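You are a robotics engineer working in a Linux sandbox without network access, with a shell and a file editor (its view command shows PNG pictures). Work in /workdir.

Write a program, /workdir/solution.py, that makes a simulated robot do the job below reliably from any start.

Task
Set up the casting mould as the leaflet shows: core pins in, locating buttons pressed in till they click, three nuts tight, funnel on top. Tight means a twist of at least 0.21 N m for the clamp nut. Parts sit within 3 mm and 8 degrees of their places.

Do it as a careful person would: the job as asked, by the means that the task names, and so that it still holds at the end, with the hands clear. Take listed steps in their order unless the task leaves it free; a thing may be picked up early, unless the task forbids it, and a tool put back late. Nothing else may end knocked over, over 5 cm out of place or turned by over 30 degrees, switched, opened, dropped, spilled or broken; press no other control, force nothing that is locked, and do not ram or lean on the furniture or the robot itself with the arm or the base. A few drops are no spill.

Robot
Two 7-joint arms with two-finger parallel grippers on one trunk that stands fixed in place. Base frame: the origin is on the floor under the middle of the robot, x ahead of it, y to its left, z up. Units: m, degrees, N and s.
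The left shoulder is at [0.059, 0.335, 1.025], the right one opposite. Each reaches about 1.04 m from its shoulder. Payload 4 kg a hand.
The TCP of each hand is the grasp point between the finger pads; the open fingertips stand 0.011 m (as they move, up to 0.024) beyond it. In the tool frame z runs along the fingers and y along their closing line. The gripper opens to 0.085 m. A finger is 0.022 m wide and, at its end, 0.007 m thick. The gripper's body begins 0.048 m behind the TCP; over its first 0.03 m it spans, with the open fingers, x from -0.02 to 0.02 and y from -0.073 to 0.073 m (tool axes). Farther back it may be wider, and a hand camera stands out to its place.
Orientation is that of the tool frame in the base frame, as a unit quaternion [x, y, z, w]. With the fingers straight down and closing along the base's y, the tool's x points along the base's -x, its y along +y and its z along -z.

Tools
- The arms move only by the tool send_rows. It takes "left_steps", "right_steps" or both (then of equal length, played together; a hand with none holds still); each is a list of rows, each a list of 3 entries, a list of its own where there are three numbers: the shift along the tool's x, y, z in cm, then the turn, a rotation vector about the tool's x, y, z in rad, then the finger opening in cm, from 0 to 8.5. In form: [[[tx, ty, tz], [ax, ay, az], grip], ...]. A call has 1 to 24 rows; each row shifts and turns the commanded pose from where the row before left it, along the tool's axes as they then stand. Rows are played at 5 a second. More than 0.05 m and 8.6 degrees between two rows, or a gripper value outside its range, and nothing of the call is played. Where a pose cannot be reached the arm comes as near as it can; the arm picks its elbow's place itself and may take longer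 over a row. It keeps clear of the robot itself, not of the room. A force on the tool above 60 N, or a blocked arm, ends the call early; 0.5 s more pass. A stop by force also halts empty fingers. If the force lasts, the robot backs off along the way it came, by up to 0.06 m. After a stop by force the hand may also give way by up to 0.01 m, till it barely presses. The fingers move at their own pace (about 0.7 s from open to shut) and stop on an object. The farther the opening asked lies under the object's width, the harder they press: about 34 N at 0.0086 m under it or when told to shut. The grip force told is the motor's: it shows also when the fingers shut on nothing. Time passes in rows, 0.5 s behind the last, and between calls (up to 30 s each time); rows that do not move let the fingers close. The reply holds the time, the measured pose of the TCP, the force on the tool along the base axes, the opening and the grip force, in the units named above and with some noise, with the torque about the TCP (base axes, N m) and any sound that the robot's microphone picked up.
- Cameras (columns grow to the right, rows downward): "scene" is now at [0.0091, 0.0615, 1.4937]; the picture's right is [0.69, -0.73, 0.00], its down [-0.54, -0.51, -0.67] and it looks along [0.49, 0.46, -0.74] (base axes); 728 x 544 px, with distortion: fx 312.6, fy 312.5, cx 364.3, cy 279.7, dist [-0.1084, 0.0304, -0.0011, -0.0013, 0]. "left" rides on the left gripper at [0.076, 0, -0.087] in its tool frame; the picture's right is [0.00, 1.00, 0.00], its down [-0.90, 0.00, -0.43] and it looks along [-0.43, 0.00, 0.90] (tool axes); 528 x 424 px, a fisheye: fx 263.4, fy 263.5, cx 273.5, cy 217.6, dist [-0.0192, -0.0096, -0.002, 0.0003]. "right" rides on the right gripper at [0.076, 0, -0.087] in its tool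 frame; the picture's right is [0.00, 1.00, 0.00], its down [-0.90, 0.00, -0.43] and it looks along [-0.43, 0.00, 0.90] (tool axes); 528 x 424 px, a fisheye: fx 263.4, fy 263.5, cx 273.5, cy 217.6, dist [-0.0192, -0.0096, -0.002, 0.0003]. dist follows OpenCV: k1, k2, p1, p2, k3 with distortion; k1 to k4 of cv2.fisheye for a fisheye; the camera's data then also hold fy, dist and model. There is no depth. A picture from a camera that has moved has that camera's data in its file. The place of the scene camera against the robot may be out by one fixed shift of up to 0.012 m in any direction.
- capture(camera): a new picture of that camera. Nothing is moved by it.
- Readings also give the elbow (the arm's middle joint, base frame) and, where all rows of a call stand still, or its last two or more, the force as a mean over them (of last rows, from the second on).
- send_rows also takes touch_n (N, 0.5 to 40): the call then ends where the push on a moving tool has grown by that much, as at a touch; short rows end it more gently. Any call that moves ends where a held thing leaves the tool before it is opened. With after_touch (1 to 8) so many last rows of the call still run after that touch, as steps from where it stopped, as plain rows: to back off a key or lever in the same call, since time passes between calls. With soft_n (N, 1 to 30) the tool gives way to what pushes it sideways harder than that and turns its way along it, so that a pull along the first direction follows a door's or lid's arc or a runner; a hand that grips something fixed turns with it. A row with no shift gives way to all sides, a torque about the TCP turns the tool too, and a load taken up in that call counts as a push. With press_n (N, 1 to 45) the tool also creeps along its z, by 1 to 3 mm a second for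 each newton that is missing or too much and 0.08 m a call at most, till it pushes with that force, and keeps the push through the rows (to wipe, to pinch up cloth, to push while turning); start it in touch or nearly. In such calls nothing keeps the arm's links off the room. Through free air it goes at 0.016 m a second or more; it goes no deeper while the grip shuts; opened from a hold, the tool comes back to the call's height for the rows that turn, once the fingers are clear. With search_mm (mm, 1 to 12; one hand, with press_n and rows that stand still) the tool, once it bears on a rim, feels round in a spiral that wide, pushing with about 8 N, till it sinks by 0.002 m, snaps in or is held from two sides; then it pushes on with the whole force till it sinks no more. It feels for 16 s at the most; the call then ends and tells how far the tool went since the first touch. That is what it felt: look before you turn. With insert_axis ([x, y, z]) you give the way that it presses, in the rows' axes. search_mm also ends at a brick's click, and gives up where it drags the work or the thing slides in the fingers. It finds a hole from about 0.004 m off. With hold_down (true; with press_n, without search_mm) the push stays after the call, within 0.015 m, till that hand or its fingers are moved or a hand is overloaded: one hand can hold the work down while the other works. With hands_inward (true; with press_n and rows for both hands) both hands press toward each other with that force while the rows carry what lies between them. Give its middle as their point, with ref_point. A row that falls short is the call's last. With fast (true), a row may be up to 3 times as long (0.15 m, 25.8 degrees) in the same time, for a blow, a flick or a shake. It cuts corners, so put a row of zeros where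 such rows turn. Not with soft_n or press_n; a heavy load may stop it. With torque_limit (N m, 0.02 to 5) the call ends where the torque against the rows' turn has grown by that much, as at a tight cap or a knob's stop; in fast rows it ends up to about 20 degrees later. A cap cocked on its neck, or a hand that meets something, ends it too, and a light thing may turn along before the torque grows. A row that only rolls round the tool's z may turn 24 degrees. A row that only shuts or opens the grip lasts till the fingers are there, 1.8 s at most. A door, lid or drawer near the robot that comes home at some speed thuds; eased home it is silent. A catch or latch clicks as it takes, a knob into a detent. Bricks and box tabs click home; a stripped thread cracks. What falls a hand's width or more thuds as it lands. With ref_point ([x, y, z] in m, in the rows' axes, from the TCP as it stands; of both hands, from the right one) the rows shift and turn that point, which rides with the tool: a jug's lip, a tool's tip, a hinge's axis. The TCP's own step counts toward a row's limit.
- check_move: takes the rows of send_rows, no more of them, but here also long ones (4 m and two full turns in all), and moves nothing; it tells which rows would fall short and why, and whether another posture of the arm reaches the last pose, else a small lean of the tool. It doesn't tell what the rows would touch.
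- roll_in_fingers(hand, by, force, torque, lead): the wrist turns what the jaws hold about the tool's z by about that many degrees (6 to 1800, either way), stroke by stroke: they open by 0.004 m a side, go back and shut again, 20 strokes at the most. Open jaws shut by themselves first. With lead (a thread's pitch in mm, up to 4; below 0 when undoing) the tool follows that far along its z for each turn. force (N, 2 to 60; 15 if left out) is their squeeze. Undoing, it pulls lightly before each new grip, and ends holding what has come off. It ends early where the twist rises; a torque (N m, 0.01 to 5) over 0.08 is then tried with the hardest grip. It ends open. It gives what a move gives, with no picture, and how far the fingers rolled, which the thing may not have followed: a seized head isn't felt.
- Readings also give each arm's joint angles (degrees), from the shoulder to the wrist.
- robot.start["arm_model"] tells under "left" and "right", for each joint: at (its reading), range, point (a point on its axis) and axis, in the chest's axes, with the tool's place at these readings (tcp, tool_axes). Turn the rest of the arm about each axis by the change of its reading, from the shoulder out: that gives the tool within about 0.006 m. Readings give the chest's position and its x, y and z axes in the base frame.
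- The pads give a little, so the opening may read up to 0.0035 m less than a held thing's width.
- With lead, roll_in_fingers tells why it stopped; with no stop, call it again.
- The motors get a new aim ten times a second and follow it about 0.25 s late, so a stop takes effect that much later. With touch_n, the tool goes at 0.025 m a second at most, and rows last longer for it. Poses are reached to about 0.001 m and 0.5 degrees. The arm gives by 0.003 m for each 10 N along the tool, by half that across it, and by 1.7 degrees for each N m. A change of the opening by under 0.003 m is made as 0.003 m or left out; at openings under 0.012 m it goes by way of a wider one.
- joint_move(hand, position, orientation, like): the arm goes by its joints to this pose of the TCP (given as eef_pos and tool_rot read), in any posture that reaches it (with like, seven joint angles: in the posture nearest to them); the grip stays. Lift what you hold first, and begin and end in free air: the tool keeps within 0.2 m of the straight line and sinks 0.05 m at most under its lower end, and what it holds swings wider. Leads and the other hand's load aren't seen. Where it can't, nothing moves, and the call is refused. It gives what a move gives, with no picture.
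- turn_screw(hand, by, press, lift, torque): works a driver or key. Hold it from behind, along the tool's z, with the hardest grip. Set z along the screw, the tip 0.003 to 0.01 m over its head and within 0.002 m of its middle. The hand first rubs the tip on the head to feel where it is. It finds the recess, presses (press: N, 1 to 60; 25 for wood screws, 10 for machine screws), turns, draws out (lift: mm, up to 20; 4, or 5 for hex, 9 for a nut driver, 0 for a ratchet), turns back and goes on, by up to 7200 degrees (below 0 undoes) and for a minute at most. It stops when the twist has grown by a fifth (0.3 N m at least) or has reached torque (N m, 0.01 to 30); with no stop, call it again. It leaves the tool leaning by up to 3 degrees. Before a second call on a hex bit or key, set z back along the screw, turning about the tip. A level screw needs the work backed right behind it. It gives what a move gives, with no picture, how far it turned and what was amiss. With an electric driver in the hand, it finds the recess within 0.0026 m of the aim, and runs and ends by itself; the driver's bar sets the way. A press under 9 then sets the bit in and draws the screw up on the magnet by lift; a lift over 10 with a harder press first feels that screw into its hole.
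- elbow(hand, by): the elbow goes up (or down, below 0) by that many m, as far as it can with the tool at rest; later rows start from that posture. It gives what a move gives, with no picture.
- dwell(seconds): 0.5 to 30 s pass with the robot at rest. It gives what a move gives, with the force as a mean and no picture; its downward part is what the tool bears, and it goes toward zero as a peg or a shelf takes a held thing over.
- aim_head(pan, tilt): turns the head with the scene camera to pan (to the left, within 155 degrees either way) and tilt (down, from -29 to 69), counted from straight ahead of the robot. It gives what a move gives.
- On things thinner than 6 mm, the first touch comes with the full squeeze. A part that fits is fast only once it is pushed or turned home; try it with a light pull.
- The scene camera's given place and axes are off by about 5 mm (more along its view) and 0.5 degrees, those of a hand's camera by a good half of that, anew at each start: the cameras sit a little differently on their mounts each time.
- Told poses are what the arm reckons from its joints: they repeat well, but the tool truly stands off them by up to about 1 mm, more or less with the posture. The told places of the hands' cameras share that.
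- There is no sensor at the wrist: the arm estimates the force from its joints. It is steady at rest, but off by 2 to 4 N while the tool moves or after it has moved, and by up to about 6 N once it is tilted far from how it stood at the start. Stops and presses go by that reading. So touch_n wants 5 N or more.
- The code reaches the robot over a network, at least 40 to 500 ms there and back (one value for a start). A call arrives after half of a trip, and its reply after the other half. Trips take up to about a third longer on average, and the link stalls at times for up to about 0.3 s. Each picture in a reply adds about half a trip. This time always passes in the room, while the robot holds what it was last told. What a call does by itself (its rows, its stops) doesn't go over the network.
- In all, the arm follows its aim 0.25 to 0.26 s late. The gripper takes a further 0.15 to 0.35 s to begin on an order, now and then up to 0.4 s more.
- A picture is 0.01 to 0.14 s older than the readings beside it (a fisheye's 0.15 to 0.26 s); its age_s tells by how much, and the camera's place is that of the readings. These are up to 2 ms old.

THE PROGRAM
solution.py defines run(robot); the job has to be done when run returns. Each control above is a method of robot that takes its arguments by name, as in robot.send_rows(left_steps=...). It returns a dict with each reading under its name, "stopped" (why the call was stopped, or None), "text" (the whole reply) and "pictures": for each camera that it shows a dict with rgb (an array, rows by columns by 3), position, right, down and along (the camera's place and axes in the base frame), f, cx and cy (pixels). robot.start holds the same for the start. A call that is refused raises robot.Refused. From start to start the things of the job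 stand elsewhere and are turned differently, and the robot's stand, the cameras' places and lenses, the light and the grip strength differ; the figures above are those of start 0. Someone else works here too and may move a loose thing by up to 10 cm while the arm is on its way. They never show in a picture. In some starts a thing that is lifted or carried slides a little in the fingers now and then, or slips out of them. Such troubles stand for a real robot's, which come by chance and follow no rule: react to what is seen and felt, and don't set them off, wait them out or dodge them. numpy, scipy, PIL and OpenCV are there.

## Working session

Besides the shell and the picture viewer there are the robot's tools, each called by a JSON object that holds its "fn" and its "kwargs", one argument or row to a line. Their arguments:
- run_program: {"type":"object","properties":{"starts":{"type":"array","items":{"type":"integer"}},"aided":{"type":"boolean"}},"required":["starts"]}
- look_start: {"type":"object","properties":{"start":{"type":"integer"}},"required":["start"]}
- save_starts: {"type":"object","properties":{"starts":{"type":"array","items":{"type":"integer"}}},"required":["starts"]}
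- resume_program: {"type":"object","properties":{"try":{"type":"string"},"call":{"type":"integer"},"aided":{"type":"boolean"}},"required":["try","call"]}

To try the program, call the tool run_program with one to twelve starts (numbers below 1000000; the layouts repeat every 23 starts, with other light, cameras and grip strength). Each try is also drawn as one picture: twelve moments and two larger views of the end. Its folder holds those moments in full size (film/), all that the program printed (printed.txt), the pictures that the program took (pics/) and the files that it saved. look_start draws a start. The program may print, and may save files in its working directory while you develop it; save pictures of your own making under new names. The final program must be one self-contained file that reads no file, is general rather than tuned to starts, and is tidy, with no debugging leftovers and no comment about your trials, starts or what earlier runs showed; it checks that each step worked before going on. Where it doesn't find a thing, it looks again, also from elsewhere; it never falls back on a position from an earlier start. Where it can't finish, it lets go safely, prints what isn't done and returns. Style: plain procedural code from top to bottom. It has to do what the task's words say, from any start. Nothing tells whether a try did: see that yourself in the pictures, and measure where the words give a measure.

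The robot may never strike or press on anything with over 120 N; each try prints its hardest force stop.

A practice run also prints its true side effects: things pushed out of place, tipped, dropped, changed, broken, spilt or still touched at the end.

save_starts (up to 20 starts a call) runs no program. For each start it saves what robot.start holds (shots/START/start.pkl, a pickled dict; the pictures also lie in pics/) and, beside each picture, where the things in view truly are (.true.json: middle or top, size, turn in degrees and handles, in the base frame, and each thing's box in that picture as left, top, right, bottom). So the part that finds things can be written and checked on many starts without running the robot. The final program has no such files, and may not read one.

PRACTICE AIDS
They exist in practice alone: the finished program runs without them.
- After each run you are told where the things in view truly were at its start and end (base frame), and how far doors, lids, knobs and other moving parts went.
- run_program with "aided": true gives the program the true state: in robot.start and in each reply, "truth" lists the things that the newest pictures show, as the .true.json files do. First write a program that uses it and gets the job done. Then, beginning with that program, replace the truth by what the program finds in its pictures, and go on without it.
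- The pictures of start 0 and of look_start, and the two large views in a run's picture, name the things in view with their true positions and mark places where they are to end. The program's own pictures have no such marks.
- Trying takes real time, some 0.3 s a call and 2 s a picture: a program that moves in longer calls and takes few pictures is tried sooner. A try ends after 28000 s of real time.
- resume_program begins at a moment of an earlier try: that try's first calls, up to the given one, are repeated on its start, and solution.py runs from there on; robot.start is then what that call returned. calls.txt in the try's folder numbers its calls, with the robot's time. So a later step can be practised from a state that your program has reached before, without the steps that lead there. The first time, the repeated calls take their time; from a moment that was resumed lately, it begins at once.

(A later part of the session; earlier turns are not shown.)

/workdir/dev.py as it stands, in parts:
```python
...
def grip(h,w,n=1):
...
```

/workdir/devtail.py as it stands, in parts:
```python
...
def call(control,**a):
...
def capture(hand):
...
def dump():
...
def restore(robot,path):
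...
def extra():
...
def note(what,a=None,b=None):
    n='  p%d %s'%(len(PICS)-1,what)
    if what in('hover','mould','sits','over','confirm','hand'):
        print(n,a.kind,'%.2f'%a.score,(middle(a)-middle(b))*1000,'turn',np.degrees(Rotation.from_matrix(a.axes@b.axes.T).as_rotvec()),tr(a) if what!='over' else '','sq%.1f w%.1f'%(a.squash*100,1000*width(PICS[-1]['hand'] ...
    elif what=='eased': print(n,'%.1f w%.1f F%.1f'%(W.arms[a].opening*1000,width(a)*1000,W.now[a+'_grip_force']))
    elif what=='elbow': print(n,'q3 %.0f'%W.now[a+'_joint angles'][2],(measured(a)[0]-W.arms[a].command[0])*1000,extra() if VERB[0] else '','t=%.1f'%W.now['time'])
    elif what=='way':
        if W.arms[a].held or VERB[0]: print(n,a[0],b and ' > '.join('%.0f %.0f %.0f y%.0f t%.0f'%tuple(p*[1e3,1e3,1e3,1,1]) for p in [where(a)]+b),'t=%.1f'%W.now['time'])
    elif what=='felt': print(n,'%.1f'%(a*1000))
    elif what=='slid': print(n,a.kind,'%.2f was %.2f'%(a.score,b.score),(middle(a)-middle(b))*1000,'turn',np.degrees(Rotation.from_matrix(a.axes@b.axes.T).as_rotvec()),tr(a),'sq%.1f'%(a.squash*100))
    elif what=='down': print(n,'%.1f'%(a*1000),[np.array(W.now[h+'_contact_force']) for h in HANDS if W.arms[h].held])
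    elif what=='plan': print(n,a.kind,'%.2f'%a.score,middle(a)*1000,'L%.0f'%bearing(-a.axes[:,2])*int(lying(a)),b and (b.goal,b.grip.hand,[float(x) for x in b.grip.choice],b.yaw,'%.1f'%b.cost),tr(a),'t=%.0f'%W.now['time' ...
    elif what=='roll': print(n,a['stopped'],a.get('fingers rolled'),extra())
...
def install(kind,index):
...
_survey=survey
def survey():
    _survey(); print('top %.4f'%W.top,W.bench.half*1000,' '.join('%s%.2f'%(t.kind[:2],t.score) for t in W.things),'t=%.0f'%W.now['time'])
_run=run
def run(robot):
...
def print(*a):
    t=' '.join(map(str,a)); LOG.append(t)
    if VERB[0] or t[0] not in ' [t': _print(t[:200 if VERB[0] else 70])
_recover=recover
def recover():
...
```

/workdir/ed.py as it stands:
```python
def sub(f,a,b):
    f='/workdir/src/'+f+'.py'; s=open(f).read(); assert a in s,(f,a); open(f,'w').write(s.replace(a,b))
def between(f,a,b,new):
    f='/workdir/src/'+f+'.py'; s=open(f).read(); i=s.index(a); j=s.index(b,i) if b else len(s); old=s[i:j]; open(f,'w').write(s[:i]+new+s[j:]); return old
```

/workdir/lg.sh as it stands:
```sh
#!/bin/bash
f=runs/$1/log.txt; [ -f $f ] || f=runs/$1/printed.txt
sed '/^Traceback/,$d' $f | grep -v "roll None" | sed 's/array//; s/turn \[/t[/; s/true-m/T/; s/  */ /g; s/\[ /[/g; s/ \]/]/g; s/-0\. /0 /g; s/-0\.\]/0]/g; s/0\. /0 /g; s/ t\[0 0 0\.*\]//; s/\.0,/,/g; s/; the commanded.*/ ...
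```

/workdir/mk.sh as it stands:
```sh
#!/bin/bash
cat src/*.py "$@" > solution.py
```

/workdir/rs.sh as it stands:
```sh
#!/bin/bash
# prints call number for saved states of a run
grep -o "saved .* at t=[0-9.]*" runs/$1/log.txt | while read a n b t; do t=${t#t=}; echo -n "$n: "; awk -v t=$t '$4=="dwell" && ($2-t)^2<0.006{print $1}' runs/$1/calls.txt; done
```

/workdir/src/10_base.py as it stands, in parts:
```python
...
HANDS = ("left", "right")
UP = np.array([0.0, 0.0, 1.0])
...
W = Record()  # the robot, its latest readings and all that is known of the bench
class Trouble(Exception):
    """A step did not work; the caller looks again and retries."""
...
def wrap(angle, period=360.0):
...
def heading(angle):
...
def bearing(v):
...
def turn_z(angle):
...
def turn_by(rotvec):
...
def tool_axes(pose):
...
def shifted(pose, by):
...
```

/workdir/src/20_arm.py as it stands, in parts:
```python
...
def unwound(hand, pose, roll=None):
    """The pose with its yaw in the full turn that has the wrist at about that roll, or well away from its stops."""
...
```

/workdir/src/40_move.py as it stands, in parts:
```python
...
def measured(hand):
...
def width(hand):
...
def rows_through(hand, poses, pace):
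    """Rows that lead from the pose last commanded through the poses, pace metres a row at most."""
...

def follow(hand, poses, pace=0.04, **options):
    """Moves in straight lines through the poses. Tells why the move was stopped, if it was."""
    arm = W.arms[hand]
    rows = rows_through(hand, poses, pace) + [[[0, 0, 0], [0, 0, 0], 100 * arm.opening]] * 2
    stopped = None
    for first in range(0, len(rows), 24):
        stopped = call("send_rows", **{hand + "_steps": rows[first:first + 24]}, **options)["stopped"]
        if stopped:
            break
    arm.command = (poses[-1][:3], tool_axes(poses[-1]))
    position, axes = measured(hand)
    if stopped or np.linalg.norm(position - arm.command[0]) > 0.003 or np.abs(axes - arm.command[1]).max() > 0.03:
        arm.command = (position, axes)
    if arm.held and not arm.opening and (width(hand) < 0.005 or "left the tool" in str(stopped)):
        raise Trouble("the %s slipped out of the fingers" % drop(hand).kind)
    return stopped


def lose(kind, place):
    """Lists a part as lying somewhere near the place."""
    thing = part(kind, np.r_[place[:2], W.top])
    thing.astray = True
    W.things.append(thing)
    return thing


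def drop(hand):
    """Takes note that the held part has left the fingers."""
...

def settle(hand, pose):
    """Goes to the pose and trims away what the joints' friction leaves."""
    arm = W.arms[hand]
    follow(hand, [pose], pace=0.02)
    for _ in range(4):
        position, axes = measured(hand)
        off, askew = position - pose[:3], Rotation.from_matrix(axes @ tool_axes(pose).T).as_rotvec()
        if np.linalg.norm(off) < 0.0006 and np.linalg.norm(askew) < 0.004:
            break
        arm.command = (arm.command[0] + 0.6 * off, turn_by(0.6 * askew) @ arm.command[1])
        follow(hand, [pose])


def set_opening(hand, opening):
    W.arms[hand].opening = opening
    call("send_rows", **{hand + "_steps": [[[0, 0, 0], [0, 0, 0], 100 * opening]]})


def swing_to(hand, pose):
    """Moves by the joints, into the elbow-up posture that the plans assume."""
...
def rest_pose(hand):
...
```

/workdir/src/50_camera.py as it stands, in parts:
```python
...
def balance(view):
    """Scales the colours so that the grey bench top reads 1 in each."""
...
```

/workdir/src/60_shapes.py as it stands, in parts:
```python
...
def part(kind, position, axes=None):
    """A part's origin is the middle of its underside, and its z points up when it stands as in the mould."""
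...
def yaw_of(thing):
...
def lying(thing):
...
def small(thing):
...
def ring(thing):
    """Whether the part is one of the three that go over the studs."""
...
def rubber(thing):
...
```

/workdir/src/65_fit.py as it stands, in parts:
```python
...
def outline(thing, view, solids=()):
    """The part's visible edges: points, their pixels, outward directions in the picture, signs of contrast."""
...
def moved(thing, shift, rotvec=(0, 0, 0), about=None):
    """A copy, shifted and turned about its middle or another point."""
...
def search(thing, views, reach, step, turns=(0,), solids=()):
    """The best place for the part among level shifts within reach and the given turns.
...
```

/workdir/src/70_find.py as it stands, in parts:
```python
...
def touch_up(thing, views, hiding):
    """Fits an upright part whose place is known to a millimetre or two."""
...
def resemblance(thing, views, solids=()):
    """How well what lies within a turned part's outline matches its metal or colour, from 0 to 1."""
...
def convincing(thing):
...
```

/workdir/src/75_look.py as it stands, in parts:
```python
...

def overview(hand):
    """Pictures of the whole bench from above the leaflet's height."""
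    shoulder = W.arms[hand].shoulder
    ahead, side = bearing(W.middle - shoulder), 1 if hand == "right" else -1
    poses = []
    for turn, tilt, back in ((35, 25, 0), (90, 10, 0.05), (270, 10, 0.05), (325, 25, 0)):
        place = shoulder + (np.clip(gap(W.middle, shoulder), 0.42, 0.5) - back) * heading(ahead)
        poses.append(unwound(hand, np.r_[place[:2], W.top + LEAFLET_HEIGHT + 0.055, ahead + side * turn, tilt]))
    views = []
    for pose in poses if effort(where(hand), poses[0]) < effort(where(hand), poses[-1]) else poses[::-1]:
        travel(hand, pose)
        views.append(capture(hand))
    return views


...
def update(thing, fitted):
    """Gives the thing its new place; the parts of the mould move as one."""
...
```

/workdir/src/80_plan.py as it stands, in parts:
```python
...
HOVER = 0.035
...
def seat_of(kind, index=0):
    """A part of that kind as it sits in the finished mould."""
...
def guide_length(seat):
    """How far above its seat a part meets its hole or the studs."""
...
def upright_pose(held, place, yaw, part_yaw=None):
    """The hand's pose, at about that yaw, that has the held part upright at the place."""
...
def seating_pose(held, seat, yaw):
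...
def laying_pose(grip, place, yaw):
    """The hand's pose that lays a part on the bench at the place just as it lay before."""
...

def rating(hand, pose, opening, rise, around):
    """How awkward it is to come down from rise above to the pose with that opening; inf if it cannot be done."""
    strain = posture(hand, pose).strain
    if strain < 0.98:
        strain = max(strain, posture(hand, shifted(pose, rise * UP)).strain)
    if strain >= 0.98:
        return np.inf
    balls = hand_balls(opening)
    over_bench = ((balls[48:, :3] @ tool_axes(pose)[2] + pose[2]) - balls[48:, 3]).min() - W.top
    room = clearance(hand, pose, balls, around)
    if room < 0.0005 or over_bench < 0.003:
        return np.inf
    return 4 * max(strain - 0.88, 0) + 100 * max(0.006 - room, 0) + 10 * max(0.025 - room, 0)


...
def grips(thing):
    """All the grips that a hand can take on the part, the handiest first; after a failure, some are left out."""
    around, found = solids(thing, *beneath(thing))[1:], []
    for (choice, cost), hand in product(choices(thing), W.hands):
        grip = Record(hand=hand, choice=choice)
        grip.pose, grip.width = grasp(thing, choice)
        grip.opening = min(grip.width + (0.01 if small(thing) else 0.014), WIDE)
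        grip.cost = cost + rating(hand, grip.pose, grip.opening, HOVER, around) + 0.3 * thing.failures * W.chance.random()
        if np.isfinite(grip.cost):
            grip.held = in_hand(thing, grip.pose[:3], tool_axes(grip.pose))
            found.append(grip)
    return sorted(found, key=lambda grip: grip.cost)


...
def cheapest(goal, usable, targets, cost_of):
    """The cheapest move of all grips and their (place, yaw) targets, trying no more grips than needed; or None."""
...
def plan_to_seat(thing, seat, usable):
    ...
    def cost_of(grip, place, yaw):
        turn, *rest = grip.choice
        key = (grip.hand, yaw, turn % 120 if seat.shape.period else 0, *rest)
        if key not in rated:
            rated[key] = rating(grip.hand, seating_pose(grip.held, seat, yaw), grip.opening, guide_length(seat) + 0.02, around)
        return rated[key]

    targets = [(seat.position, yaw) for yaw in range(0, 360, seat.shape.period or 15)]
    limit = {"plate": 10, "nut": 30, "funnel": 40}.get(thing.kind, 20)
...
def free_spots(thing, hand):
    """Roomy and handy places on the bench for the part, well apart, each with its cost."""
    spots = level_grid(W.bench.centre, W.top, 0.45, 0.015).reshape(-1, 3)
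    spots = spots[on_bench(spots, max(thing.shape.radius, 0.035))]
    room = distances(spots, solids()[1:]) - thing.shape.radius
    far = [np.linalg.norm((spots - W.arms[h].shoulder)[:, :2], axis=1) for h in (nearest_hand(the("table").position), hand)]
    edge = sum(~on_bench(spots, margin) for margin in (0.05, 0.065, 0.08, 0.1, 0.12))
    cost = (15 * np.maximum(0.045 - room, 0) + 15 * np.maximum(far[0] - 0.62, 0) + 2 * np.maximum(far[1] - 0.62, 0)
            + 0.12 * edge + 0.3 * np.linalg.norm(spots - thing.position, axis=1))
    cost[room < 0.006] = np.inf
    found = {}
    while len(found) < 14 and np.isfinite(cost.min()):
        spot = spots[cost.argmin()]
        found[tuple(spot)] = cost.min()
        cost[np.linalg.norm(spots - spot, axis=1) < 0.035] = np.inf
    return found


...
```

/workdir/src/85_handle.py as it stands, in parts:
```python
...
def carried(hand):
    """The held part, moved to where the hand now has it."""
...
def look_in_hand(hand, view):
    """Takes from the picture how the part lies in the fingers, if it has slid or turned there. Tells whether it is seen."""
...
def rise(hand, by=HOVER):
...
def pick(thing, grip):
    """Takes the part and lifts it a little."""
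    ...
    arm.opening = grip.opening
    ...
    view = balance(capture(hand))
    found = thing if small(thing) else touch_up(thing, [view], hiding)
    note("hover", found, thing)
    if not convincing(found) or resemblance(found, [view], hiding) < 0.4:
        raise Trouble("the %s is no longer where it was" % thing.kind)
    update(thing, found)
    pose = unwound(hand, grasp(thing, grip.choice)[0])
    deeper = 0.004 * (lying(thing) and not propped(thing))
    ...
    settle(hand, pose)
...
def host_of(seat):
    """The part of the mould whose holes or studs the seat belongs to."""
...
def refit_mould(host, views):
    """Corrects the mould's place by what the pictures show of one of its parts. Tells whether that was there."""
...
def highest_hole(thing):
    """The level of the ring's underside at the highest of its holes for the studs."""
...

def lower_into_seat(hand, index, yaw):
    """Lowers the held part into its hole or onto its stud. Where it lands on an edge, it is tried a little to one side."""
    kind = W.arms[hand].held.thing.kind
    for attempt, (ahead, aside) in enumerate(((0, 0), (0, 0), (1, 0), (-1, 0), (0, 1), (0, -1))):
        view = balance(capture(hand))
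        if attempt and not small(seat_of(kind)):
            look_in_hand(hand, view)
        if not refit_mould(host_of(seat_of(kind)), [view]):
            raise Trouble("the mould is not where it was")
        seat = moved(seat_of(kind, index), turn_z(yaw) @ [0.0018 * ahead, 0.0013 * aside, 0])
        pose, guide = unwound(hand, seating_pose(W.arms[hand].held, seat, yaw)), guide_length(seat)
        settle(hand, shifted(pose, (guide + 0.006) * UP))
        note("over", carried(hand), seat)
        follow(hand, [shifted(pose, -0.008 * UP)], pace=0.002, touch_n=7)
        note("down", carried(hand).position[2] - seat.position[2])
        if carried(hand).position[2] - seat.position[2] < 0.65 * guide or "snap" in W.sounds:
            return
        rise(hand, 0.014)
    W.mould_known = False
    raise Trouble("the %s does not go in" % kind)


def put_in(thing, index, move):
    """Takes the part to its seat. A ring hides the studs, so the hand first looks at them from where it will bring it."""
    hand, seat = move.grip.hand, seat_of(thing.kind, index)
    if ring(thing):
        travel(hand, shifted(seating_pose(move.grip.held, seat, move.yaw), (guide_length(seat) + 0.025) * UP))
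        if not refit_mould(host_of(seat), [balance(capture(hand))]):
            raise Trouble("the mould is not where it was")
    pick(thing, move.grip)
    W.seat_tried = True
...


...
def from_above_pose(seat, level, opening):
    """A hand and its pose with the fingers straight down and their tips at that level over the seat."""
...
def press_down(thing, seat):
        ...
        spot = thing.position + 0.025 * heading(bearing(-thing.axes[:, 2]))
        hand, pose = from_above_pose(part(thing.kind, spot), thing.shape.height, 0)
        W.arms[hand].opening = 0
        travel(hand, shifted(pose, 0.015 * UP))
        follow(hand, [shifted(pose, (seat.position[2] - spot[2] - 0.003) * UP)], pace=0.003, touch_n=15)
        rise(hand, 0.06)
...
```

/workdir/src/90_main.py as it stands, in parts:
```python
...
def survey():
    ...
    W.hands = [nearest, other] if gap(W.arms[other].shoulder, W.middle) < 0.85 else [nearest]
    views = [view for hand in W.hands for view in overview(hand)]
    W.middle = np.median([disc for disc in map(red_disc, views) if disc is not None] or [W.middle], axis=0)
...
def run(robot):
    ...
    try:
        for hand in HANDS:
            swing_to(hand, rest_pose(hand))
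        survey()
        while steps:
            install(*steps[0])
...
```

View /workdir/v/a.png

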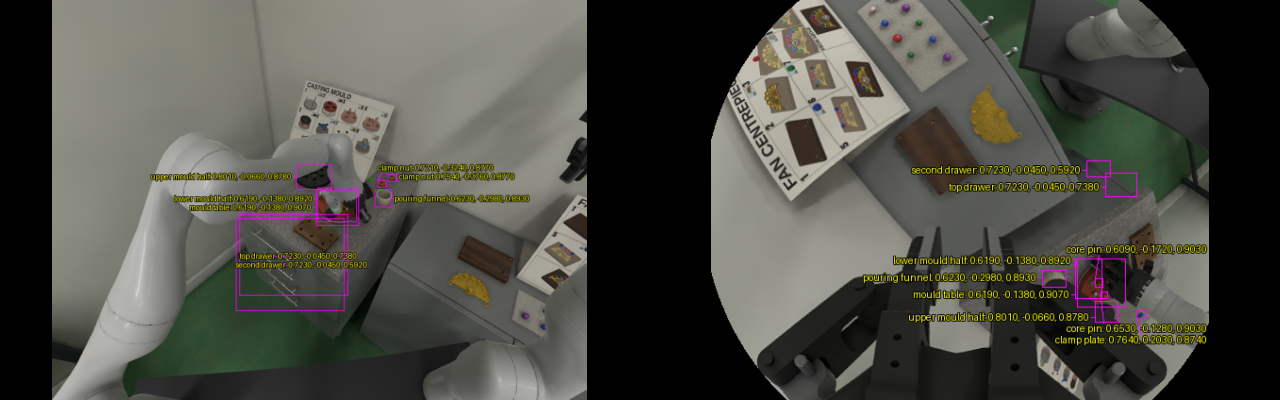

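```bash
cd /workdir && ./lg.sh 039_start54 "saved plate0" "saved nut0" | grep -v " way \| elbow" | head -40; echo; ./lg.sh 039_start61 "saved lower0" "saved pin1" | grep -v " way \| elbow"| head -40; echo;  ./lg.sh 039_start61 "saved button2" "saved upper0" | grep -v " way \| elbow"| head -50
```

```text
[saved plate0 at t=1020.70]
 p81 plan plate 0.89 [645.6 27.8 873.8] ('seat', 'right', [150, 0, -1, 0.0], 120, '0.7') T [-12.6 -3.8 0.2] yaw 110.0 t=1033
 p82 mould table 0.67 [0 0 0.] t[0 0 0.1] T [0.5 1. 0.2] yaw -135.0 
 p83 hover plate 0.86 [0.1 1.2 0.] T [-12.7 -4.9 0.2] yaw 110.0 
 p84 hand plate 0.82 [0.5 0.4 0.] t[0 0 -0.7] T [-13.2 -4.4 0.2] yaw 109.0 w15.5
 p85 slid plate 0.82 was 0.81 [0 0 0.1] t[-0.1 -0.2 -0.1] T [10.4 -9.5 0.1] yaw -135.0 sq-0.0
 p85 over plate 0.82 [0.5 -0.2 28.2] t[0.1 0.2 0.1] 
 p85 eased 0.0 w15.5 F30.5
 p85 eased 0.0 w15.5 F30.8
 p85 down 18.4 [([-2.1, -0.6, -0.7])]
 p86 slid plate 0.82 was 0.81 [0.1 -0.3 0.4] t[-0.2 -0.1 -0.1] T [9.9 -9.4 -0.6] yaw -135.0 sq-0.0
 p86 eased 0.0 w15.5 F31.1
 p86 down 4.0 [([-2.7, -0.9, 6.5])]
 p87 sits plate 0.84 [0.6 -0.3 4.7] t[3.6 -1.1 -0.1] T [9.9 -8.7 -1.5] yaw -135.0 tilt 4 
 p88 sits plate 0.85 [0.8 -0.3 4.3] t[3.8 -0.6 0] T [9.7 -8.7 -1.] yaw -135.0 tilt 4 
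 p89 sits plate 0.85 [0.7 -0.4 5.3] t[2.6 -1.9 -0.1] T [9.8 -8.6 -2.1] yaw -135.0 tilt 4 
 p90 sits plate 0.85 [0.8 -0.5 5.6] t[2.5 -1.7 -0.1] T [9.7 -8.5 -2.3] yaw -135.0 tilt 4 
 p91 sits plate 0.85 [0.8 -0.5 5.3] t[2.8 -1.4 -0.1] T [9.7 -8.5 -2.1] yaw -135.0 tilt 4 
plate 1: the plate does not go down the studs
 p92 sits plate 0.85 [0.8 -0.4 5.] t[3.2 -0.5 0] T [9.7 -8.6 -1.8] yaw -135.0 tilt 4 
 p93 sits plate 0.84 [0.9 0.1 1.7] t[-0.6 -0.1 0.] T [9.6 -9.1 -1.5] yaw -135.0 
[saved nut0 at t=1156.30]

[saved lower0 at t=208.40]
 p19 mould table 0.78 [-1. 0.5 0] t[0 0 0.1] T [0.7 -0.9 -0.5] yaw -133.0 
 p20 plan lower 0.82 [669.3 54. 878.5] ('seat', 'right', [270, -10, -1, 0.0], 120, '0.2') T [-1.3 -1. -0.5] yaw -115.0 t=235
 p21 mould table 0.86 [-0.2 -0.2 0] T [0.9 -0.7 -0.5] yaw -133.0 
 p22 hover lower 0.83 [-0.9 -1.2 0] t[0 0 0.5] T [-0.4 0.2 -0.5] yaw -115.0 
 p23 hand lower 0.81 [1.2 -0.4 0] t[0 0 0.1] T [-0.6 0.5 -0.5] yaw -115.0 sq3.2 w58.8
 p24 slid lower 0.84 was 0.84 [-0.4 0.3 -0.1] t[0.3 0.1 -0.2] T [0.9 -0.4 0.3] yaw 107.0 sq2.8
 p24 over lower 0.81 [-0.7 -0.2 60.3] t[-0.3 -0.3 -120.2] 
 p24 eased 57.9 w58.4 F0.1
 p24 eased 57.9 w58.4 F0.1
 p24 down 49.5 [([0.7, 0 , 1.9])]
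 p25 slid lower 0.16 was 0.10 [-1. -1.4 0.6] t[10.7 2.5 1.4] T [2.1 -0.2 -50.9] yaw 107.0 sq2.8
 p26 sits lower 0.75 [0.4 0.5 -0.4] t[-0.1 0.4 -0.1] T [0.5 -1.2 -0.1] yaw 107.0 
[saved pin0 at t=309.10]
 p28 plan pin 0.76 [510.2 -196.4 882.5] ('seat', 'right', [210, 0, 0, 0.0], 75, '0.0') T [0.8 0.4 -0.5] yaw 138.0 t=323
 p29 hover pin 0.76 [0 0 0.] T [0.8 0.4 -0.5] yaw 138.0 
 p29 hand pin 0.76 [-0.4 0.8 0] T [1.3 -0.4 -0.5] yaw 138.0 w12.5
 p30 mould lower 0.05 [-0.4 1.4 0] t[0 0 0.1] T [-22.7 -9.1 -0.5] yaw 97.0 
pin 1: the mould is not where it was
 p32 mould lower 0.07 [0 1.9 0] T [-23.1 -9.5 -0.5] yaw 97.0 
 p36 mould lower 0.76 [-0.2 0 0] T [0.8 -0.6 -0.5] yaw 97.0 
 p38 plan pin 0.73 [693.9 -243.9 882.5] ('seat', 'right', [195, 0, 0, 0.0], 75, '0.0') T [-0.9 -0.1 -0.5] yaw -20.0 t=423
 p39 hover pin 0.73 [0 0 0.] T [-0.9 -0.1 -0.5] yaw -20.0 
 p39 hand pin 0.73 [-0.1 0.2 0] T [-0.9 -0.3 -0.5] yaw -20.0 w12.7
 p40 mould lower 0.76 [-0.2 0.1 0] t[0 0 0.3] T [1. -0.7 -0.5] yaw 97.0 
 p40 over pin 0.73 [0 -0.3 15.6] t[0 -0.3 -67.9] 
 p40 down -0.4 [([0.9, -1.1, 1.3])]
 p41 sits pin 0.64 [0 1. -2.] T [0.6 -1.5 1.5] yaw -142.0 
[saved pin1 at t=471.40]

[saved button2 at t=908.70]
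 p73 plan button 0.59 [740.7 -197.8 877.] L-166 ('lay', 'right', [0, -15, 0, 0.0], 80, '1.1') T [0.3 -0.2 0.] yaw -165.0 tilt 90 t=916
 p74 hover button 0.59 [0 0 0.] T [0.3 -0.2 0.] yaw -165.0 tilt 90 
 p74 hand button 0.59 [0.1 -0.4 0] T [0.2 0.2 0.] yaw -165.0 tilt 90 w13.2
 p76 plan button 0.45 [413.5 -119.5 877.] L78 ('stand', 'left', [0, 24, 1, 0.0], 80, '0.6') T [0.5 -0.5 -1.] yaw 170.0 tilt 90 t=967
 p77 hover button 0.45 [0 0 0.] T [0.5 -0.5 -1.] yaw 170.0 tilt 90 
 p77 felt -1.3
 p77 hand button 0.45 [-0.2 0 0] T [0.7 -0.6 -1.] yaw 170.0 tilt 90 w12.7
 p83 plan button 0.41 [598.6 14.8 880.3] ('seat', 'right', [210, 0, 0, 0.0], 195, '0.2') T [-1.6 -0.8 -0.3] yaw 124.0 t=1055
 p84 hover button 0.41 [0 0 0.] T [-1.6 -0.8 -0.3] yaw 124.0 
 p84 hand button 0.41 [0.2 -0.3 0.] T [-1.8 -0.5 -0.3] yaw 124.0 w13.2
 p85 mould lower 0.67 [0 -1.1 0] t[0 0 0.3] T [1.1 0.1 -0.5] yaw 98.0 
 p85 over button 0.41 [0.2 0.2 13.2] t[0.1 0.1 36.] 
 p85 down 6.6 [([1.9, -0.8, 0.3])]
 p86 mould lower 0.68 [-0.1 0 0] T [1.2 0.1 -0.5] yaw 98.0 
 p86 over button 0.41 [0.5 0.3 12.4] t[0.3 -0.2 36.2] 
 p86 down 6.1 [([0.3, -1.3, 1.5])]
 p87 mould lower 0.67 [0.1 0.4 0] T [1.1 -0.3 -0.5] yaw 98.0 
 p87 over button 0.41 [-0.5 0.5 13.] t[0.5 0 36.3] 
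 p87 down 6.6 [([1.4, -1.5, 2.2])]
 p88 mould lower 0.68 [0 -0.4 0] T [1.1 0.1 -0.5] yaw 98.0 
 p88 over button 0.41 [-0.1 -0.7 12.3] t[0.3 0.2 36.] 
 p88 down 5.2 [([2.1, 0.1, 1.7])]
 p89 mould lower 0.67 [-0.1 0 0] t[0 0 -0.1] T [1.2 0 -0.5] yaw 98.0 
 p89 over button 0.41 [1. -0.1 12.9] t[-0.2 -0.1 36.5] 
 p89 down 5.9 [([0.7, 0.3, 1.6])]
 p90 mould lower 0.67 [0.2 -0.1 0] t[0 0 0.2] T [1. 0.1 -0.5] yaw 98.0 
 p90 over button 0.41 [0.3 -0.5 12.9] t[0.2 0.1 36.2] 
 p90 down 6.0 [([3.2, 0.5, 1.9])]
button 3: the button does not go in
 p92 mould lower 0.76 [0.2 0.9 0.] t[0 0 -0.7] T [0.8 -0.8 -0.5] yaw 98.0 
 p94 plan button 0.48 [605. 18.9 877.] L-152 ('lay', 'left', [180, 0, 0, 0.0], 160, '0.8') T [-1. -0.9 0.] yaw 119.0 tilt 90 t=1198
 p95 hover button 0.48 [0 0 0.] T [-1. -0.9 0.] yaw 119.0 tilt 90 
 p95 hand button 0.48 [-0.1 0.3 0.] T [-0.8 -1.2 0.] yaw 119.0 tilt 90 w12.7
 p97 plan button 0.49 [416.5 -120.4 877.] L-21 ('stand', 'left', [0, 24, 1, 0.0], 80, '0.9') T [0.5 -0.6 -1.] yaw -110.0 tilt 90 t=1257
 p98 hover button 0.49 [0 0 0.] T [0.5 -0.6 -1.] yaw -110.0 tilt 90 
 p98 felt -1.3
 p98 hand button 0.49 [0.1 0.4 0.] T [0.3 -1. -1.] yaw -110.0 tilt 90 w12.7
 p100 plan button 0.30 [597.2 13.6 880.3] ('seat', 'right', [225, 0, 0, 0.0], 195, '0.2') T [-1.2 0.4 -0.3] yaw 5.0 t=1319
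 p101 hover button 0.30 [0 0 0.] T [-1.2 0.4 -0.3] yaw 5.0 
 p101 hand button 0.30 [0.1 -0.1 0.] T [-1.4 0.6 -0.3] yaw 5.0 w12.7
 p102 mould lower 0.67 [-0.3 -0.9 0] t[0 0 0.7] T [1.1 0.1 -0.5] yaw 98.0 
 p102 over button 0.30 [0 -0.1 13.] t[0.2 0.1 21.4] 
 p102 down 0.8 [([1.9, -1.3, 2.7])]
 ! 737 snap stopped in row 8 (right hand): touch
 p103 sits button 0.51 [0 0.5 -2.] T [0.7 0.4 1.7] yaw -26.0 
[saved upper0 at t=1384.70]
```

```bash
cd /workdir && cat > st.py <<'E'
import re,glob,sys,numpy as np
def vec(l,key): 
    m=re.search(key+r' \[([^\]]*)\]',l); return np.array(m.group(1).split(),float) if m else None
rows={}
for f in sorted(sum([glob.glob('runs/%s*/log.txt'%r) for r in sys.argv[1:]],[])):
    cur=None
    for l in open(f):
        w=l.split()
        if len(w)<3: continue
        if w[1]=='plan':
            cur=None
            if "'seat'" in l and w[2] in('pin','button','nut','funnel'):
                cur=dict(kind=w[2],score=float(w[3]),downs=[],run=f[5:-8],p=w[0],yaw=float(re.search(r"', \[([-0-9.]*)",l).group(1))); rows.setdefault(w[2],[]).append(cur)
        elif cur:
            if w[1]=='hand': cur['T']=vec(l,'true-m')
            if w[1]=='mould' and 'M' not in cur: cur['M']=vec(l,'true-m')
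            if w[1]=='down': cur['downs'].append(float(w[2]))
            if w[1]=='sits': cur=None
for k,r in rows.items():
    r=[c for c in r if c['downs'] and c.get('T') is not None]
    ah=np.array([c['T'][:2]@[np.cos(np.radians(c['yaw'])),np.sin(np.radians(c['yaw']))] for c in r])
    print(k,len(r),'ahead mean %.2f sd %.2f max %.1f'%(ah.mean(),ah.std(),abs(ah).max()),'first down',np.round([c['downs'][0] for c in r],1).tolist())
    for c,a in zip(r,ah):
        if len(c['downs'])>1: print('    ',c['run'],c['p'],c['score'],'%.1f'%a,c['M'],c['downs'])
E
python st.py 039
```

```text
pin 24 ahead mean -0.03 sd 0.61 max 1.1 first down [0.2, -0.8, 0.0, 6.7, -0.3, -0.1, -0.2, -0.1, 0.0, -0.4, 0.3, -0.7, -0.3, -0.3, -0.2, -0.2, -0.3, -0.3, -0.4, -0.5, -0.7, 0.0, -0.5, 0.8]
     039_start51 p34 0.73 0.4 [-0.1 -0.1  0.3] [6.7, 0.1]
button 23 ahead mean 0.23 sd 0.77 max 1.8 first down [1.1, -0.2, 1.4, 0.9, -0.1, 1.1, 1.2, 1.1, 0.9, 6.8, 1.1, -0.4, 0.2, 0.8, 0.2, 0.3, 2.8, 4.7, 6.6, 0.8, 1.3, 0.1, 0.8]
     039_start55 p64 0.39 1.0 [ 0.7 -1.7 -0.6] [6.8, 1.2]
     039_start61 p65 0.32 1.3 [ 0.9 -1.3 -0.5] [4.7, 6.8, 6.7, 1.1]
     039_start61 p83 0.41 1.8 [ 1.1  0.1 -0.5] [6.6, 6.1, 6.6, 5.2, 5.9, 6.0]
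nut 18 ahead mean -0.10 sd 0.62 max 1.4 first down [6.9, 7.4, 7.1, 7.7, 7.5, 7.4, 7.6, 7.3, 10.8, 7.5, 7.0, 7.6, 5.9, 7.9, 7.9, 7.2, 7.5, 7.0]
funnel 6 ahead mean -0.22 sd 0.37 max 0.8 first down [0.0, -0.1, 0.1, -0.3, 0.0, 0.0]
```

```bash
cd /workdir && cat > p_.py <<'E'
from ed import *
# hidden at hover
sub('85_handle','''    found = thing if small(thing) else touch_up(thing, [view], hiding)
    note("hover", found, thing)
    if not convincing(found) or resemblance(found, [view], hiding) < 0.4:
        raise Trouble("the %s is no longer where it was" % thing.kind)
    update(thing, found)
''','''    if outline(thing, view, hiding).share > (0.1 if ring(thing) else 0.6):
        found = thing if small(thing) else touch_up(thing, [view], hiding)
        note("hover", found, thing)
        if not convincing(found) or resemblance(found, [view], hiding) < 0.4:
            raise Trouble("the %s is no longer where it was" % thing.kind)
        update(thing, found)
''')
# settle: limited trim
between('40_move','''def settle''','''def set_opening''','''def settle(hand, pose):
    """Goes to the pose and trims away what the joints' friction leaves. Tells whether that was all that held it back."""
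    arm, trim = W.arms[hand], np.zeros(3)
    follow(hand, [pose], pace=0.02)
    for _ in range(4):
        position, axes = measured(hand)
        off, askew = position - pose[:3], Rotation.from_matrix(axes @ tool_axes(pose).T).as_rotvec()
        trim += 0.6 * off
        if np.linalg.norm(trim) > 0.003 or (np.linalg.norm(off) < 0.0006 and np.linalg.norm(askew) < 0.004):
            break
        arm.command = (arm.command[0] + 0.6 * off, turn_by(0.6 * askew) @ arm.command[1])
        follow(hand, [pose])
    note("trim", trim, off)
    return np.linalg.norm(trim) <= 0.003


''')
sub('80_plan','''def rating(hand, pose, opening, rise, around):''','''def rating(hand, pose, opening, rise, around, least_room=0.0005):''')
sub('80_plan','''room < 0.0005 or''','''room < least_room or''')
sub('80_plan','''        grip.cost = cost + rating(hand, grip.pose, grip.opening, HOVER, around) + 0.3 * thing.failures * W.chance.random()
''','''        grip.cost = cost + 0.3 * thing.failures * W.chance.random()
        grip.cost += rating(hand, grip.pose, grip.opening, HOVER, around, 0.006 if lying(thing) and choice[2] else 0.0005)
''')
sub('80_plan','''+ 0.3 * np.linalg.norm(spots - thing.position, axis=1))''','''+ 1.5 * np.linalg.norm(spots - thing.position, axis=1))''')
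sub('80_plan','''        if key not in rated:
            pose = upright_pose(grip.held, place, yaw) if goal == "stand" else laying_pose(grip, place, yaw)
''','''        if key not in rated:
            pose = upright_pose(grip.held, place, yaw) if goal == "stand" else laying_pose(grip, place, yaw)
''')
sub('80_plan','''        return rated[key]

    return cheapest(goal''','''        return rated[key] + 0.001 * abs(unwound(grip.hand, np.r_[place, yaw, 0])[3] - unwound(grip.hand, grip.pose)[3])

    return cheapest(goal''')
between('85_handle','''    for _ in range(4):
        if thing is None:''','''        hand, pose = from_above_pose(part(thing.kind, spot)''','''    for force in (15, 20, 25, 30):
        if thing is None:
            break
        if highest_hole(thing) < seat.position[2] + 0.003:
            return
        high = bearing(-thing.axes[:, 2])
        spot = thing.position + (0.025 * heading(high) if rubber(thing) else 0.045 * heading(high - wrap(high - yaw_of(thing), 120)))
''')
sub('85_handle','''pace=0.003, touch_n=15)''','''pace=0.003, touch_n=force)''')
s=open('devtail.py').read()
s=s.replace("    elif what=='felt'","    elif what=='trim': LOG.append(n+' %s %s'%(a*1000,b*1000)) if np.linalg.norm(a)>0.002 else None\n    elif what=='felt'")
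open('devtail.py','w').write(s)
E
python p_.py; ./rs.sh 039_start57 | tr '\n' ' '; cat > e22.py <<'E'

OFF=[(2.5,0),(-1.8,1.8),(0,-3)]
def lower_into_seat(hand,index,yaw):
    kind=W.arms[hand].held.thing.kind
    refit_mould(host_of(seat_of(kind)),[balance(capture(hand))])
    seat=moved(seat_of(kind,index),turn_z(yaw)@np.r_[OFF[index],0]*0.001)
    pose,guide=unwound(hand,seating_pose(W.arms[hand].held,seat,yaw)),guide_length(seat)
    settle(hand,shifted(pose,(guide+0.006)*UP))
    follow(hand,[shifted(pose,-0.008*UP)],pace=0.002,touch_n=7)
    print('DOWN',(carried(hand).position-seat_of(kind,index).position)@turn_z(yaw)*1000)
    r=call('send_rows',**{hand+'_steps':[[[0,0,0],[0,0,0],0]]*3},press_n=14,search_mm=4,insert_axis=(-UP@measured(hand)[1]).tolist())
    W.arms[hand].command=measured(hand)
    print('SEARCH',(carried(hand).position-seat_of(kind,index).position)@turn_z(yaw)*1000,W.now['time'],r['stopped'],extra())
    refit_mould(host_of(seat_of(kind)),[balance(capture(hand))])
def run(robot):
    restore(robot,'/workdir/runs/039_start57/state_button0.pkl')
    try:
        for i in range(3): install('button',i)
    except Trouble as e: print(e)
    finally: dump()
E
./mk.sh devtail.py e22.py; sed -i 's/else 70\])/else 70 if t[0].islower() else 330])/' devtail.py; ./mk.sh devtail.py e22.py
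```

```text
lower0: 84 pin0: 145 pin1: 181 pin2: 217 button0: 252 button1: 327 button2: 416 upper0: 487 plate0: 530 nut0: 603 nut1: 661 nut2: 704 funnel0: 755 
```

{"fn": "resume_program", "kwargs": {
  "try": "039_start57",
  "call": 252,
  "aided": true
}}

```text
start 57: the program ran to its end; ended at 864 s after 225 calls; force stops 0; side effects: none; picture: runs/041_start57/film.png
truly, at the start (base frame, m): mould table middle [0.595, -0.132, 0.907], turned -140.0 degrees; lower mould half middle [0.668, 0.053, 0.878], turned -115.0 degrees; core pin middle [0.441, -0.151, 0.882], turned -96.0 degrees; core pin middle [0.588, -0.302, 0.882], turned -105.0 degrees; core pin middle [0.733, -0.209, 0.882], turned 124.0 degrees; upper mould half middle [0.801, -0.065, 0.878], turned -150.0 degrees; clamp plate middle [0.859, 0.136, 0.874], turned -129.0 degrees; pouring funnel middle [0.739, -0.413, 0.893], turned 121.0 degrees; locating button middle [0.412, -0.075, 0.877], turned 40.0 degrees; locating button middle [0.418, -0.122, 0.877], turned -138.0 degrees; locating button middle [0.518, 0.025, 0.877], turned 141.0 degrees; clamp nut middle [0.788, -0.354, 0.877], turned -133.0 degrees; clamp nut middle [0.635, -0.322, 0.877], turned 172.0 degrees; clamp nut middle [0.688, -0.243, 0.877], turned -160.0 degrees; fan setting middle [0.305, -0.517, 0.807], turned -135.0 degrees
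truly, at the end (base frame, m): mould table middle [0.595, -0.132, 0.907], turned -140.0 degrees; lower mould half middle [0.596, -0.132, 0.892], turned 100.0 degrees; core pin middle [0.584, -0.166, 0.903], turned -96.0 degrees; core pin middle [0.573, -0.105, 0.903], turned 165.0 degrees; core pin middle [0.631, -0.126, 0.903], turned 50.0 degrees; upper mould half middle [0.801, -0.065, 0.878], turned -150.0 degrees; clamp plate middle [0.859, 0.136, 0.874], turned -129.0 degrees; pouring funnel middle [0.739, -0.413, 0.893], turned 121.0 degrees; locating button middle [0.558, -0.139, 0.903], turned 178.0 degrees; locating button middle [0.621, -0.162, 0.903], turned -88.0 degrees; locating button middle [0.609, -0.095, 0.903], turned 76.0 degrees; clamp nut middle [0.788, -0.354, 0.877], turned -133.0 degrees; clamp nut middle [0.635, -0.322, 0.877], turned 172.0 degrees; clamp nut middle [0.688, -0.243, 0.877], turned -160.0 degrees; top drawer middle [0.723, -0.044, 0.738], slid to 0.0 (shut 0.0, open 0.445); fan setting middle [0.305, -0.517, 0.807], turned -135.0 degrees
truly, parts that move: top drawer slides from 0 (shut) to 445 (open) mm: 0 at the start, 0 to 0 on the way, 0 at the end; second drawer slides from 0 (shut) to 445 (open) mm: 0 at the start, 0 to 0 on the way, 0 at the end
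DOWN [2.9 0.2 6.8]
SEARCH [-1.2 -0.5 -0.5] 566.1 stopped in row 3 (right hand): it sank and bears again, or is held from two sides; the commanded pose is now the measured one ['the right tool went since the first touch: [0.003, -0.0022, -0.007]', 'heard: snap']
DOWN [-1.8  2.2  6.6]
SEARCH [ 0.8 -0.3 -0.4] 741.7 stopped in row 3 (right hand): it sank and bears again, or is held from two sides; the commanded pose is now the measured one ['the right tool went since the first touch: [-0.0036, -0.0014, -0.007]', 'heard: snap']
DOWN [-0.1 -3.4  6.9]
SEARCH [-0.3 -0.4 -0.2] 854.4 stopped in row 3 (right hand): it sank and bears again, or is held from two sides; the commanded pose is now the measured one ['the right tool went since the first touch: [0.0008, -0.0026, -0.0069]', 'heard: snap']
```

```bash
cd /workdir && cat > p_.py <<'E'
from ed import *
between('40_move','''def follow(hand''','''def lose(''','''def play(hand, rows, goal=None, **options):
    """Plays the rows, which end at the goal unless they are stopped. Tells why they were stopped, if they were."""
    arm = W.arms[hand]
    rows = rows + [[[0, 0, 0], [0, 0, 0], 100 * arm.opening]] * 2
    for first in range(0, len(rows), 24):
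        stopped = call("send_rows", **{hand + "_steps": rows[first:first + 24]}, **options)["stopped"]
        if stopped:
            break
    position, axes = arm.command = measured(hand)
    if goal and not stopped and np.linalg.norm(position - goal[0]) < 0.003 and np.abs(axes - goal[1]).max() < 0.03:
        arm.command = goal
    if arm.held and not arm.opening and (width(hand) < 0.005 or "left the tool" in str(stopped)):
        raise Trouble("the %s slipped out of the fingers" % drop(hand).kind)
    return stopped


def follow(hand, poses, pace=0.04, **options):
    """Moves in straight lines through the poses."""
    return play(hand, rows_through(hand, poses, pace), (poses[-1][:3], tool_axes(poses[-1])), **options)


''')
between('85_handle','''def lower_into_seat''','''def put_in''','''def lower_into_seat(hand, index, yaw):
    """Lowers the held part into its hole or onto its stud. Where it lands on an edge, the hand feels round for the way in."""
    kind = W.arms[hand].held.thing.kind

    def entered():
        return carried(hand).position[2] - seat.position[2] < 0.65 * guide_length(seat) or "snap" in W.sounds

    for attempt in range(2):
        view = balance(capture(hand))
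        if attempt and not small(seat_of(kind)):
            look_in_hand(hand, view)
        if not refit_mould(host_of(seat_of(kind)), [view]):
            raise Trouble("the mould is not where it was")
        seat = seat_of(kind, index)
        pose = unwound(hand, seating_pose(W.arms[hand].held, seat, yaw))
        settle(hand, shifted(pose, (guide_length(seat) + 0.006) * UP))
        note("over", carried(hand), seat)
        follow(hand, [shifted(pose, -0.008 * UP)], pace=0.002, touch_n=7)
        note("down", carried(hand).position[2] - seat.position[2])
        if not entered():
            play(hand, [], press_n=10, search_mm=4, insert_axis=(-UP @ tool_axes(pose)).tolist())
            note("down", carried(hand).position[2] - seat.position[2])
        if entered():
            return
        rise(hand, 0.014)
    W.mould_known = False
    raise Trouble("the %s does not go in" % kind)


''')
sub('85_handle','''    settle(hand, pose)
    grip.eased''','''    if not settle(hand, pose):
        raise Trouble("the hand is held up beside the %s" % thing.kind)
    grip.eased''')
E
python p_.py; grep -h trim runs/041*/log.txt; ./lg.sh 039_start51 "saved lower0" "saved pin0" | grep -v " elbow"| head -40
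```

```text
[saved lower0 at t=217.10]
 p19 mould table 0.79 [-0.3 -0.2 0] t[0 0 0.2] T [0.1 -0.6 0.3] yaw -135.0 
 p20 plan lower 0.81 [668.7 53.1 877.7] ('seat', 'right', [270, -10, -1, 0.0], 120, '0.2') T [-0.7 -0.1 0.3] yaw -115.0 t=242
 p21 mould table 0.77 [-0.3 -0.3 0] t[0 0 -0.2] T [0.4 -0.3 0.3] yaw -135.0 
 p22 hover lower 0.83 [0.6 -0.1 0] T [-1.3 0 0.3] yaw -115.0 
 p23 hand lower 0.80 [3. -2.5 0] t[0 0 0.1] T [-3.3 1.5 0.3] yaw -115.0 sq4.4 w58.0
 ! 113 None stopped in row 4 (right hand): the held thing left the tool
lower 1: the lower slipped out of the fingers
 p26 plan lower 0.81 [668.7 52.6 877.7] ('seat', 'right', [270, -10, -1, 0.0], 120, '0.2') T [-0.7 0.4 0.3] yaw -114.0 t=306
 p27 mould table 0.72 [0.5 -0.1 0] T [-0.1 -0.2 0.3] yaw -135.0 
 p28 hover lower 0.83 [0.4 0.2 0] t[0 0 0.1] T [-1.1 0.2 0.3] yaw -114.0 
 p29 hand lower 0.79 [1.7 -0.9 0] t[0 0 0.2] T [-0.8 0.1 0.3] yaw -114.0 sq4.1 w58.3
 p29 way r 628 68 916 y245 t-10 > 595 45 986 y245 t-10 > 662 -124 985 y105 t-10 t=343.3
 p30 slid lower 0.84 was 0.77 [0.7 0.3 -0.9] t[0.1 0 0.3] T [-0.2 0.4 0.8] yaw 105.0 sq4.0
 p30 over lower 0.84 [0 0.2 60.2] t[0 -0.2 -120.] 
 p30 eased 58.5 w58.3 F0.0
 p30 eased 58.5 w58.3 F0.0
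 p30 down 49.7 [([-0.7, -0.2, -0.2])]
 p31 slid lower 0.26 was 0.05 [0.9 2.4 -4.4] t[14.7 -2.2 -1.9] T [-0.1 -3.1 -44.9] yaw 105.0 sq9.6
 p32 sits lower 0.74 [0 -0.7 -0.4] t[-0.4 0 -0.5] T [-0.1 0.5 0.7] yaw 105.0 
[saved pin0 at t=373.50]
```

```bash
cd /workdir && cat > p_.py <<'E'
from ed import *
sub('75_look','''def overview(hand):
    """Pictures of the whole bench from above the leaflet's height."""''','''def overview(hand, askew):
    """Pictures of the whole bench from above the leaflet's height, with the hand turned that much further."""''')
sub('75_look','''ahead + side * turn, tilt]))''','''ahead + side * (turn + askew * np.sign(180 - turn)), tilt]))''')
sub('90_main','''def survey():
    """Sets the hand cameras right and finds the bench and everything on it."""
    W.middle''','''def survey(askew):
    """Sets the hand cameras right and finds the bench and everything on it."""
    for arm in W.arms.values():
        arm.camera_fix = np.zeros(6)
    W.middle''')
sub('90_main','overview(hand)','overview(hand, askew)')
sub('90_main','''def run(robot):''','''def get_ready():
    """Surveys the bench from the arms' rest poses; if that fails, again with other views."""
    for askew in (0, 25, 50):
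        try:
            for hand in HANDS:
                swing_to(hand, rest_pose(hand))
            return survey(askew)
        except Trouble as trouble:
            print("survey: %s" % trouble)
            recover()
    raise Trouble("the bench could not be surveyed")


def run(robot):''')
sub('90_main','''        for hand in HANDS:
            swing_to(hand, rest_pose(hand))
        survey()
''','''        get_ready()
''')
s=open('devtail.py').read()
s=s.replace("def survey():\n    _survey();","def survey(askew):\n    _survey(askew);")
open('devtail.py','w').write(s)
E
python p_.py; grep -h " roll " runs/039*/log.txt | cut -c1-230 | sed 's/^ *p[0-9]* //' | sort | cut -c1-200 | sed 's/[0-9]\{2,\}/N/g' | uniq -c; grep -h " roll " runs/039_start57/log.txt | cut -c1-330; ./mk.sh devtail.py
```

```text
     35 roll None N.0 ['fingers rolled: N.0', 'strokes: 5']
     18 roll None N.0 ['fingers rolled: N.0', 'strokes: 6']
      7 roll the twist at the wrist rose to the torque asked for N.0 ['fingers rolled: N.0', 'strokes: 2', 'stopped: the twist at the wrist rose to the torque asked for']
      1 roll the twist at the wrist rose to the torque asked for 2.0 ['fingers rolled: 2.0', 'strokes: 2', 'stopped: the twist at the wrist rose to the torque asked for']
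      8 roll the twist at the wrist rose to the torque asked for N.0 ['fingers rolled: N.0', 'strokes: 2', 'stopped: the twist at the wrist rose to the torque asked for']
      1 roll the twist at the wrist rose to the torque asked for N.0 ['fingers rolled: N.0', 'strokes: 3', 'stopped: the twist at the wrist rose to the torque asked for']
      1 roll the twist at the wrist rose to the torque asked for N.0 ['fingers rolled: N.0', 'strokes: 6', 'stopped: the twist at the wrist rose to the torque asked for']
  p90 roll None 720.0 ['fingers rolled: 720.0', 'strokes: 6']
  p90 roll None 720.0 ['fingers rolled: 720.0', 'strokes: 6']
  p90 roll None 720.0 ['fingers rolled: 720.0', 'strokes: 6']
  p90 roll the twist at the wrist rose to the torque asked for 67.0 ['fingers rolled: 67.0', 'strokes: 3', 'stopped: the twist at the wrist rose to the torque asked for']
  p94 roll None 720.0 ['fingers rolled: 720.0', 'strokes: 5']
  p94 roll None 720.0 ['fingers rolled: 720.0', 'strokes: 5']
  p94 roll the twist at the wrist rose to the torque asked for 696.0 ['fingers rolled: 696.0', 'strokes: 6', 'stopped: the twist at the wrist rose to the torque asked for']
  p98 roll None 720.0 ['fingers rolled: 720.0', 'strokes: 5']
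  p98 roll None 720.0 ['fingers rolled: 720.0', 'strokes: 5']
  p98 roll None 720.0 ['fingers rolled: 720.0', 'strokes: 5']
  p98 roll the twist at the wrist rose to the torque asked for 45.0 ['fingers rolled: 45.0', 'strokes: 2', 'stopped: the twist at the wrist rose to the torque asked for']
```

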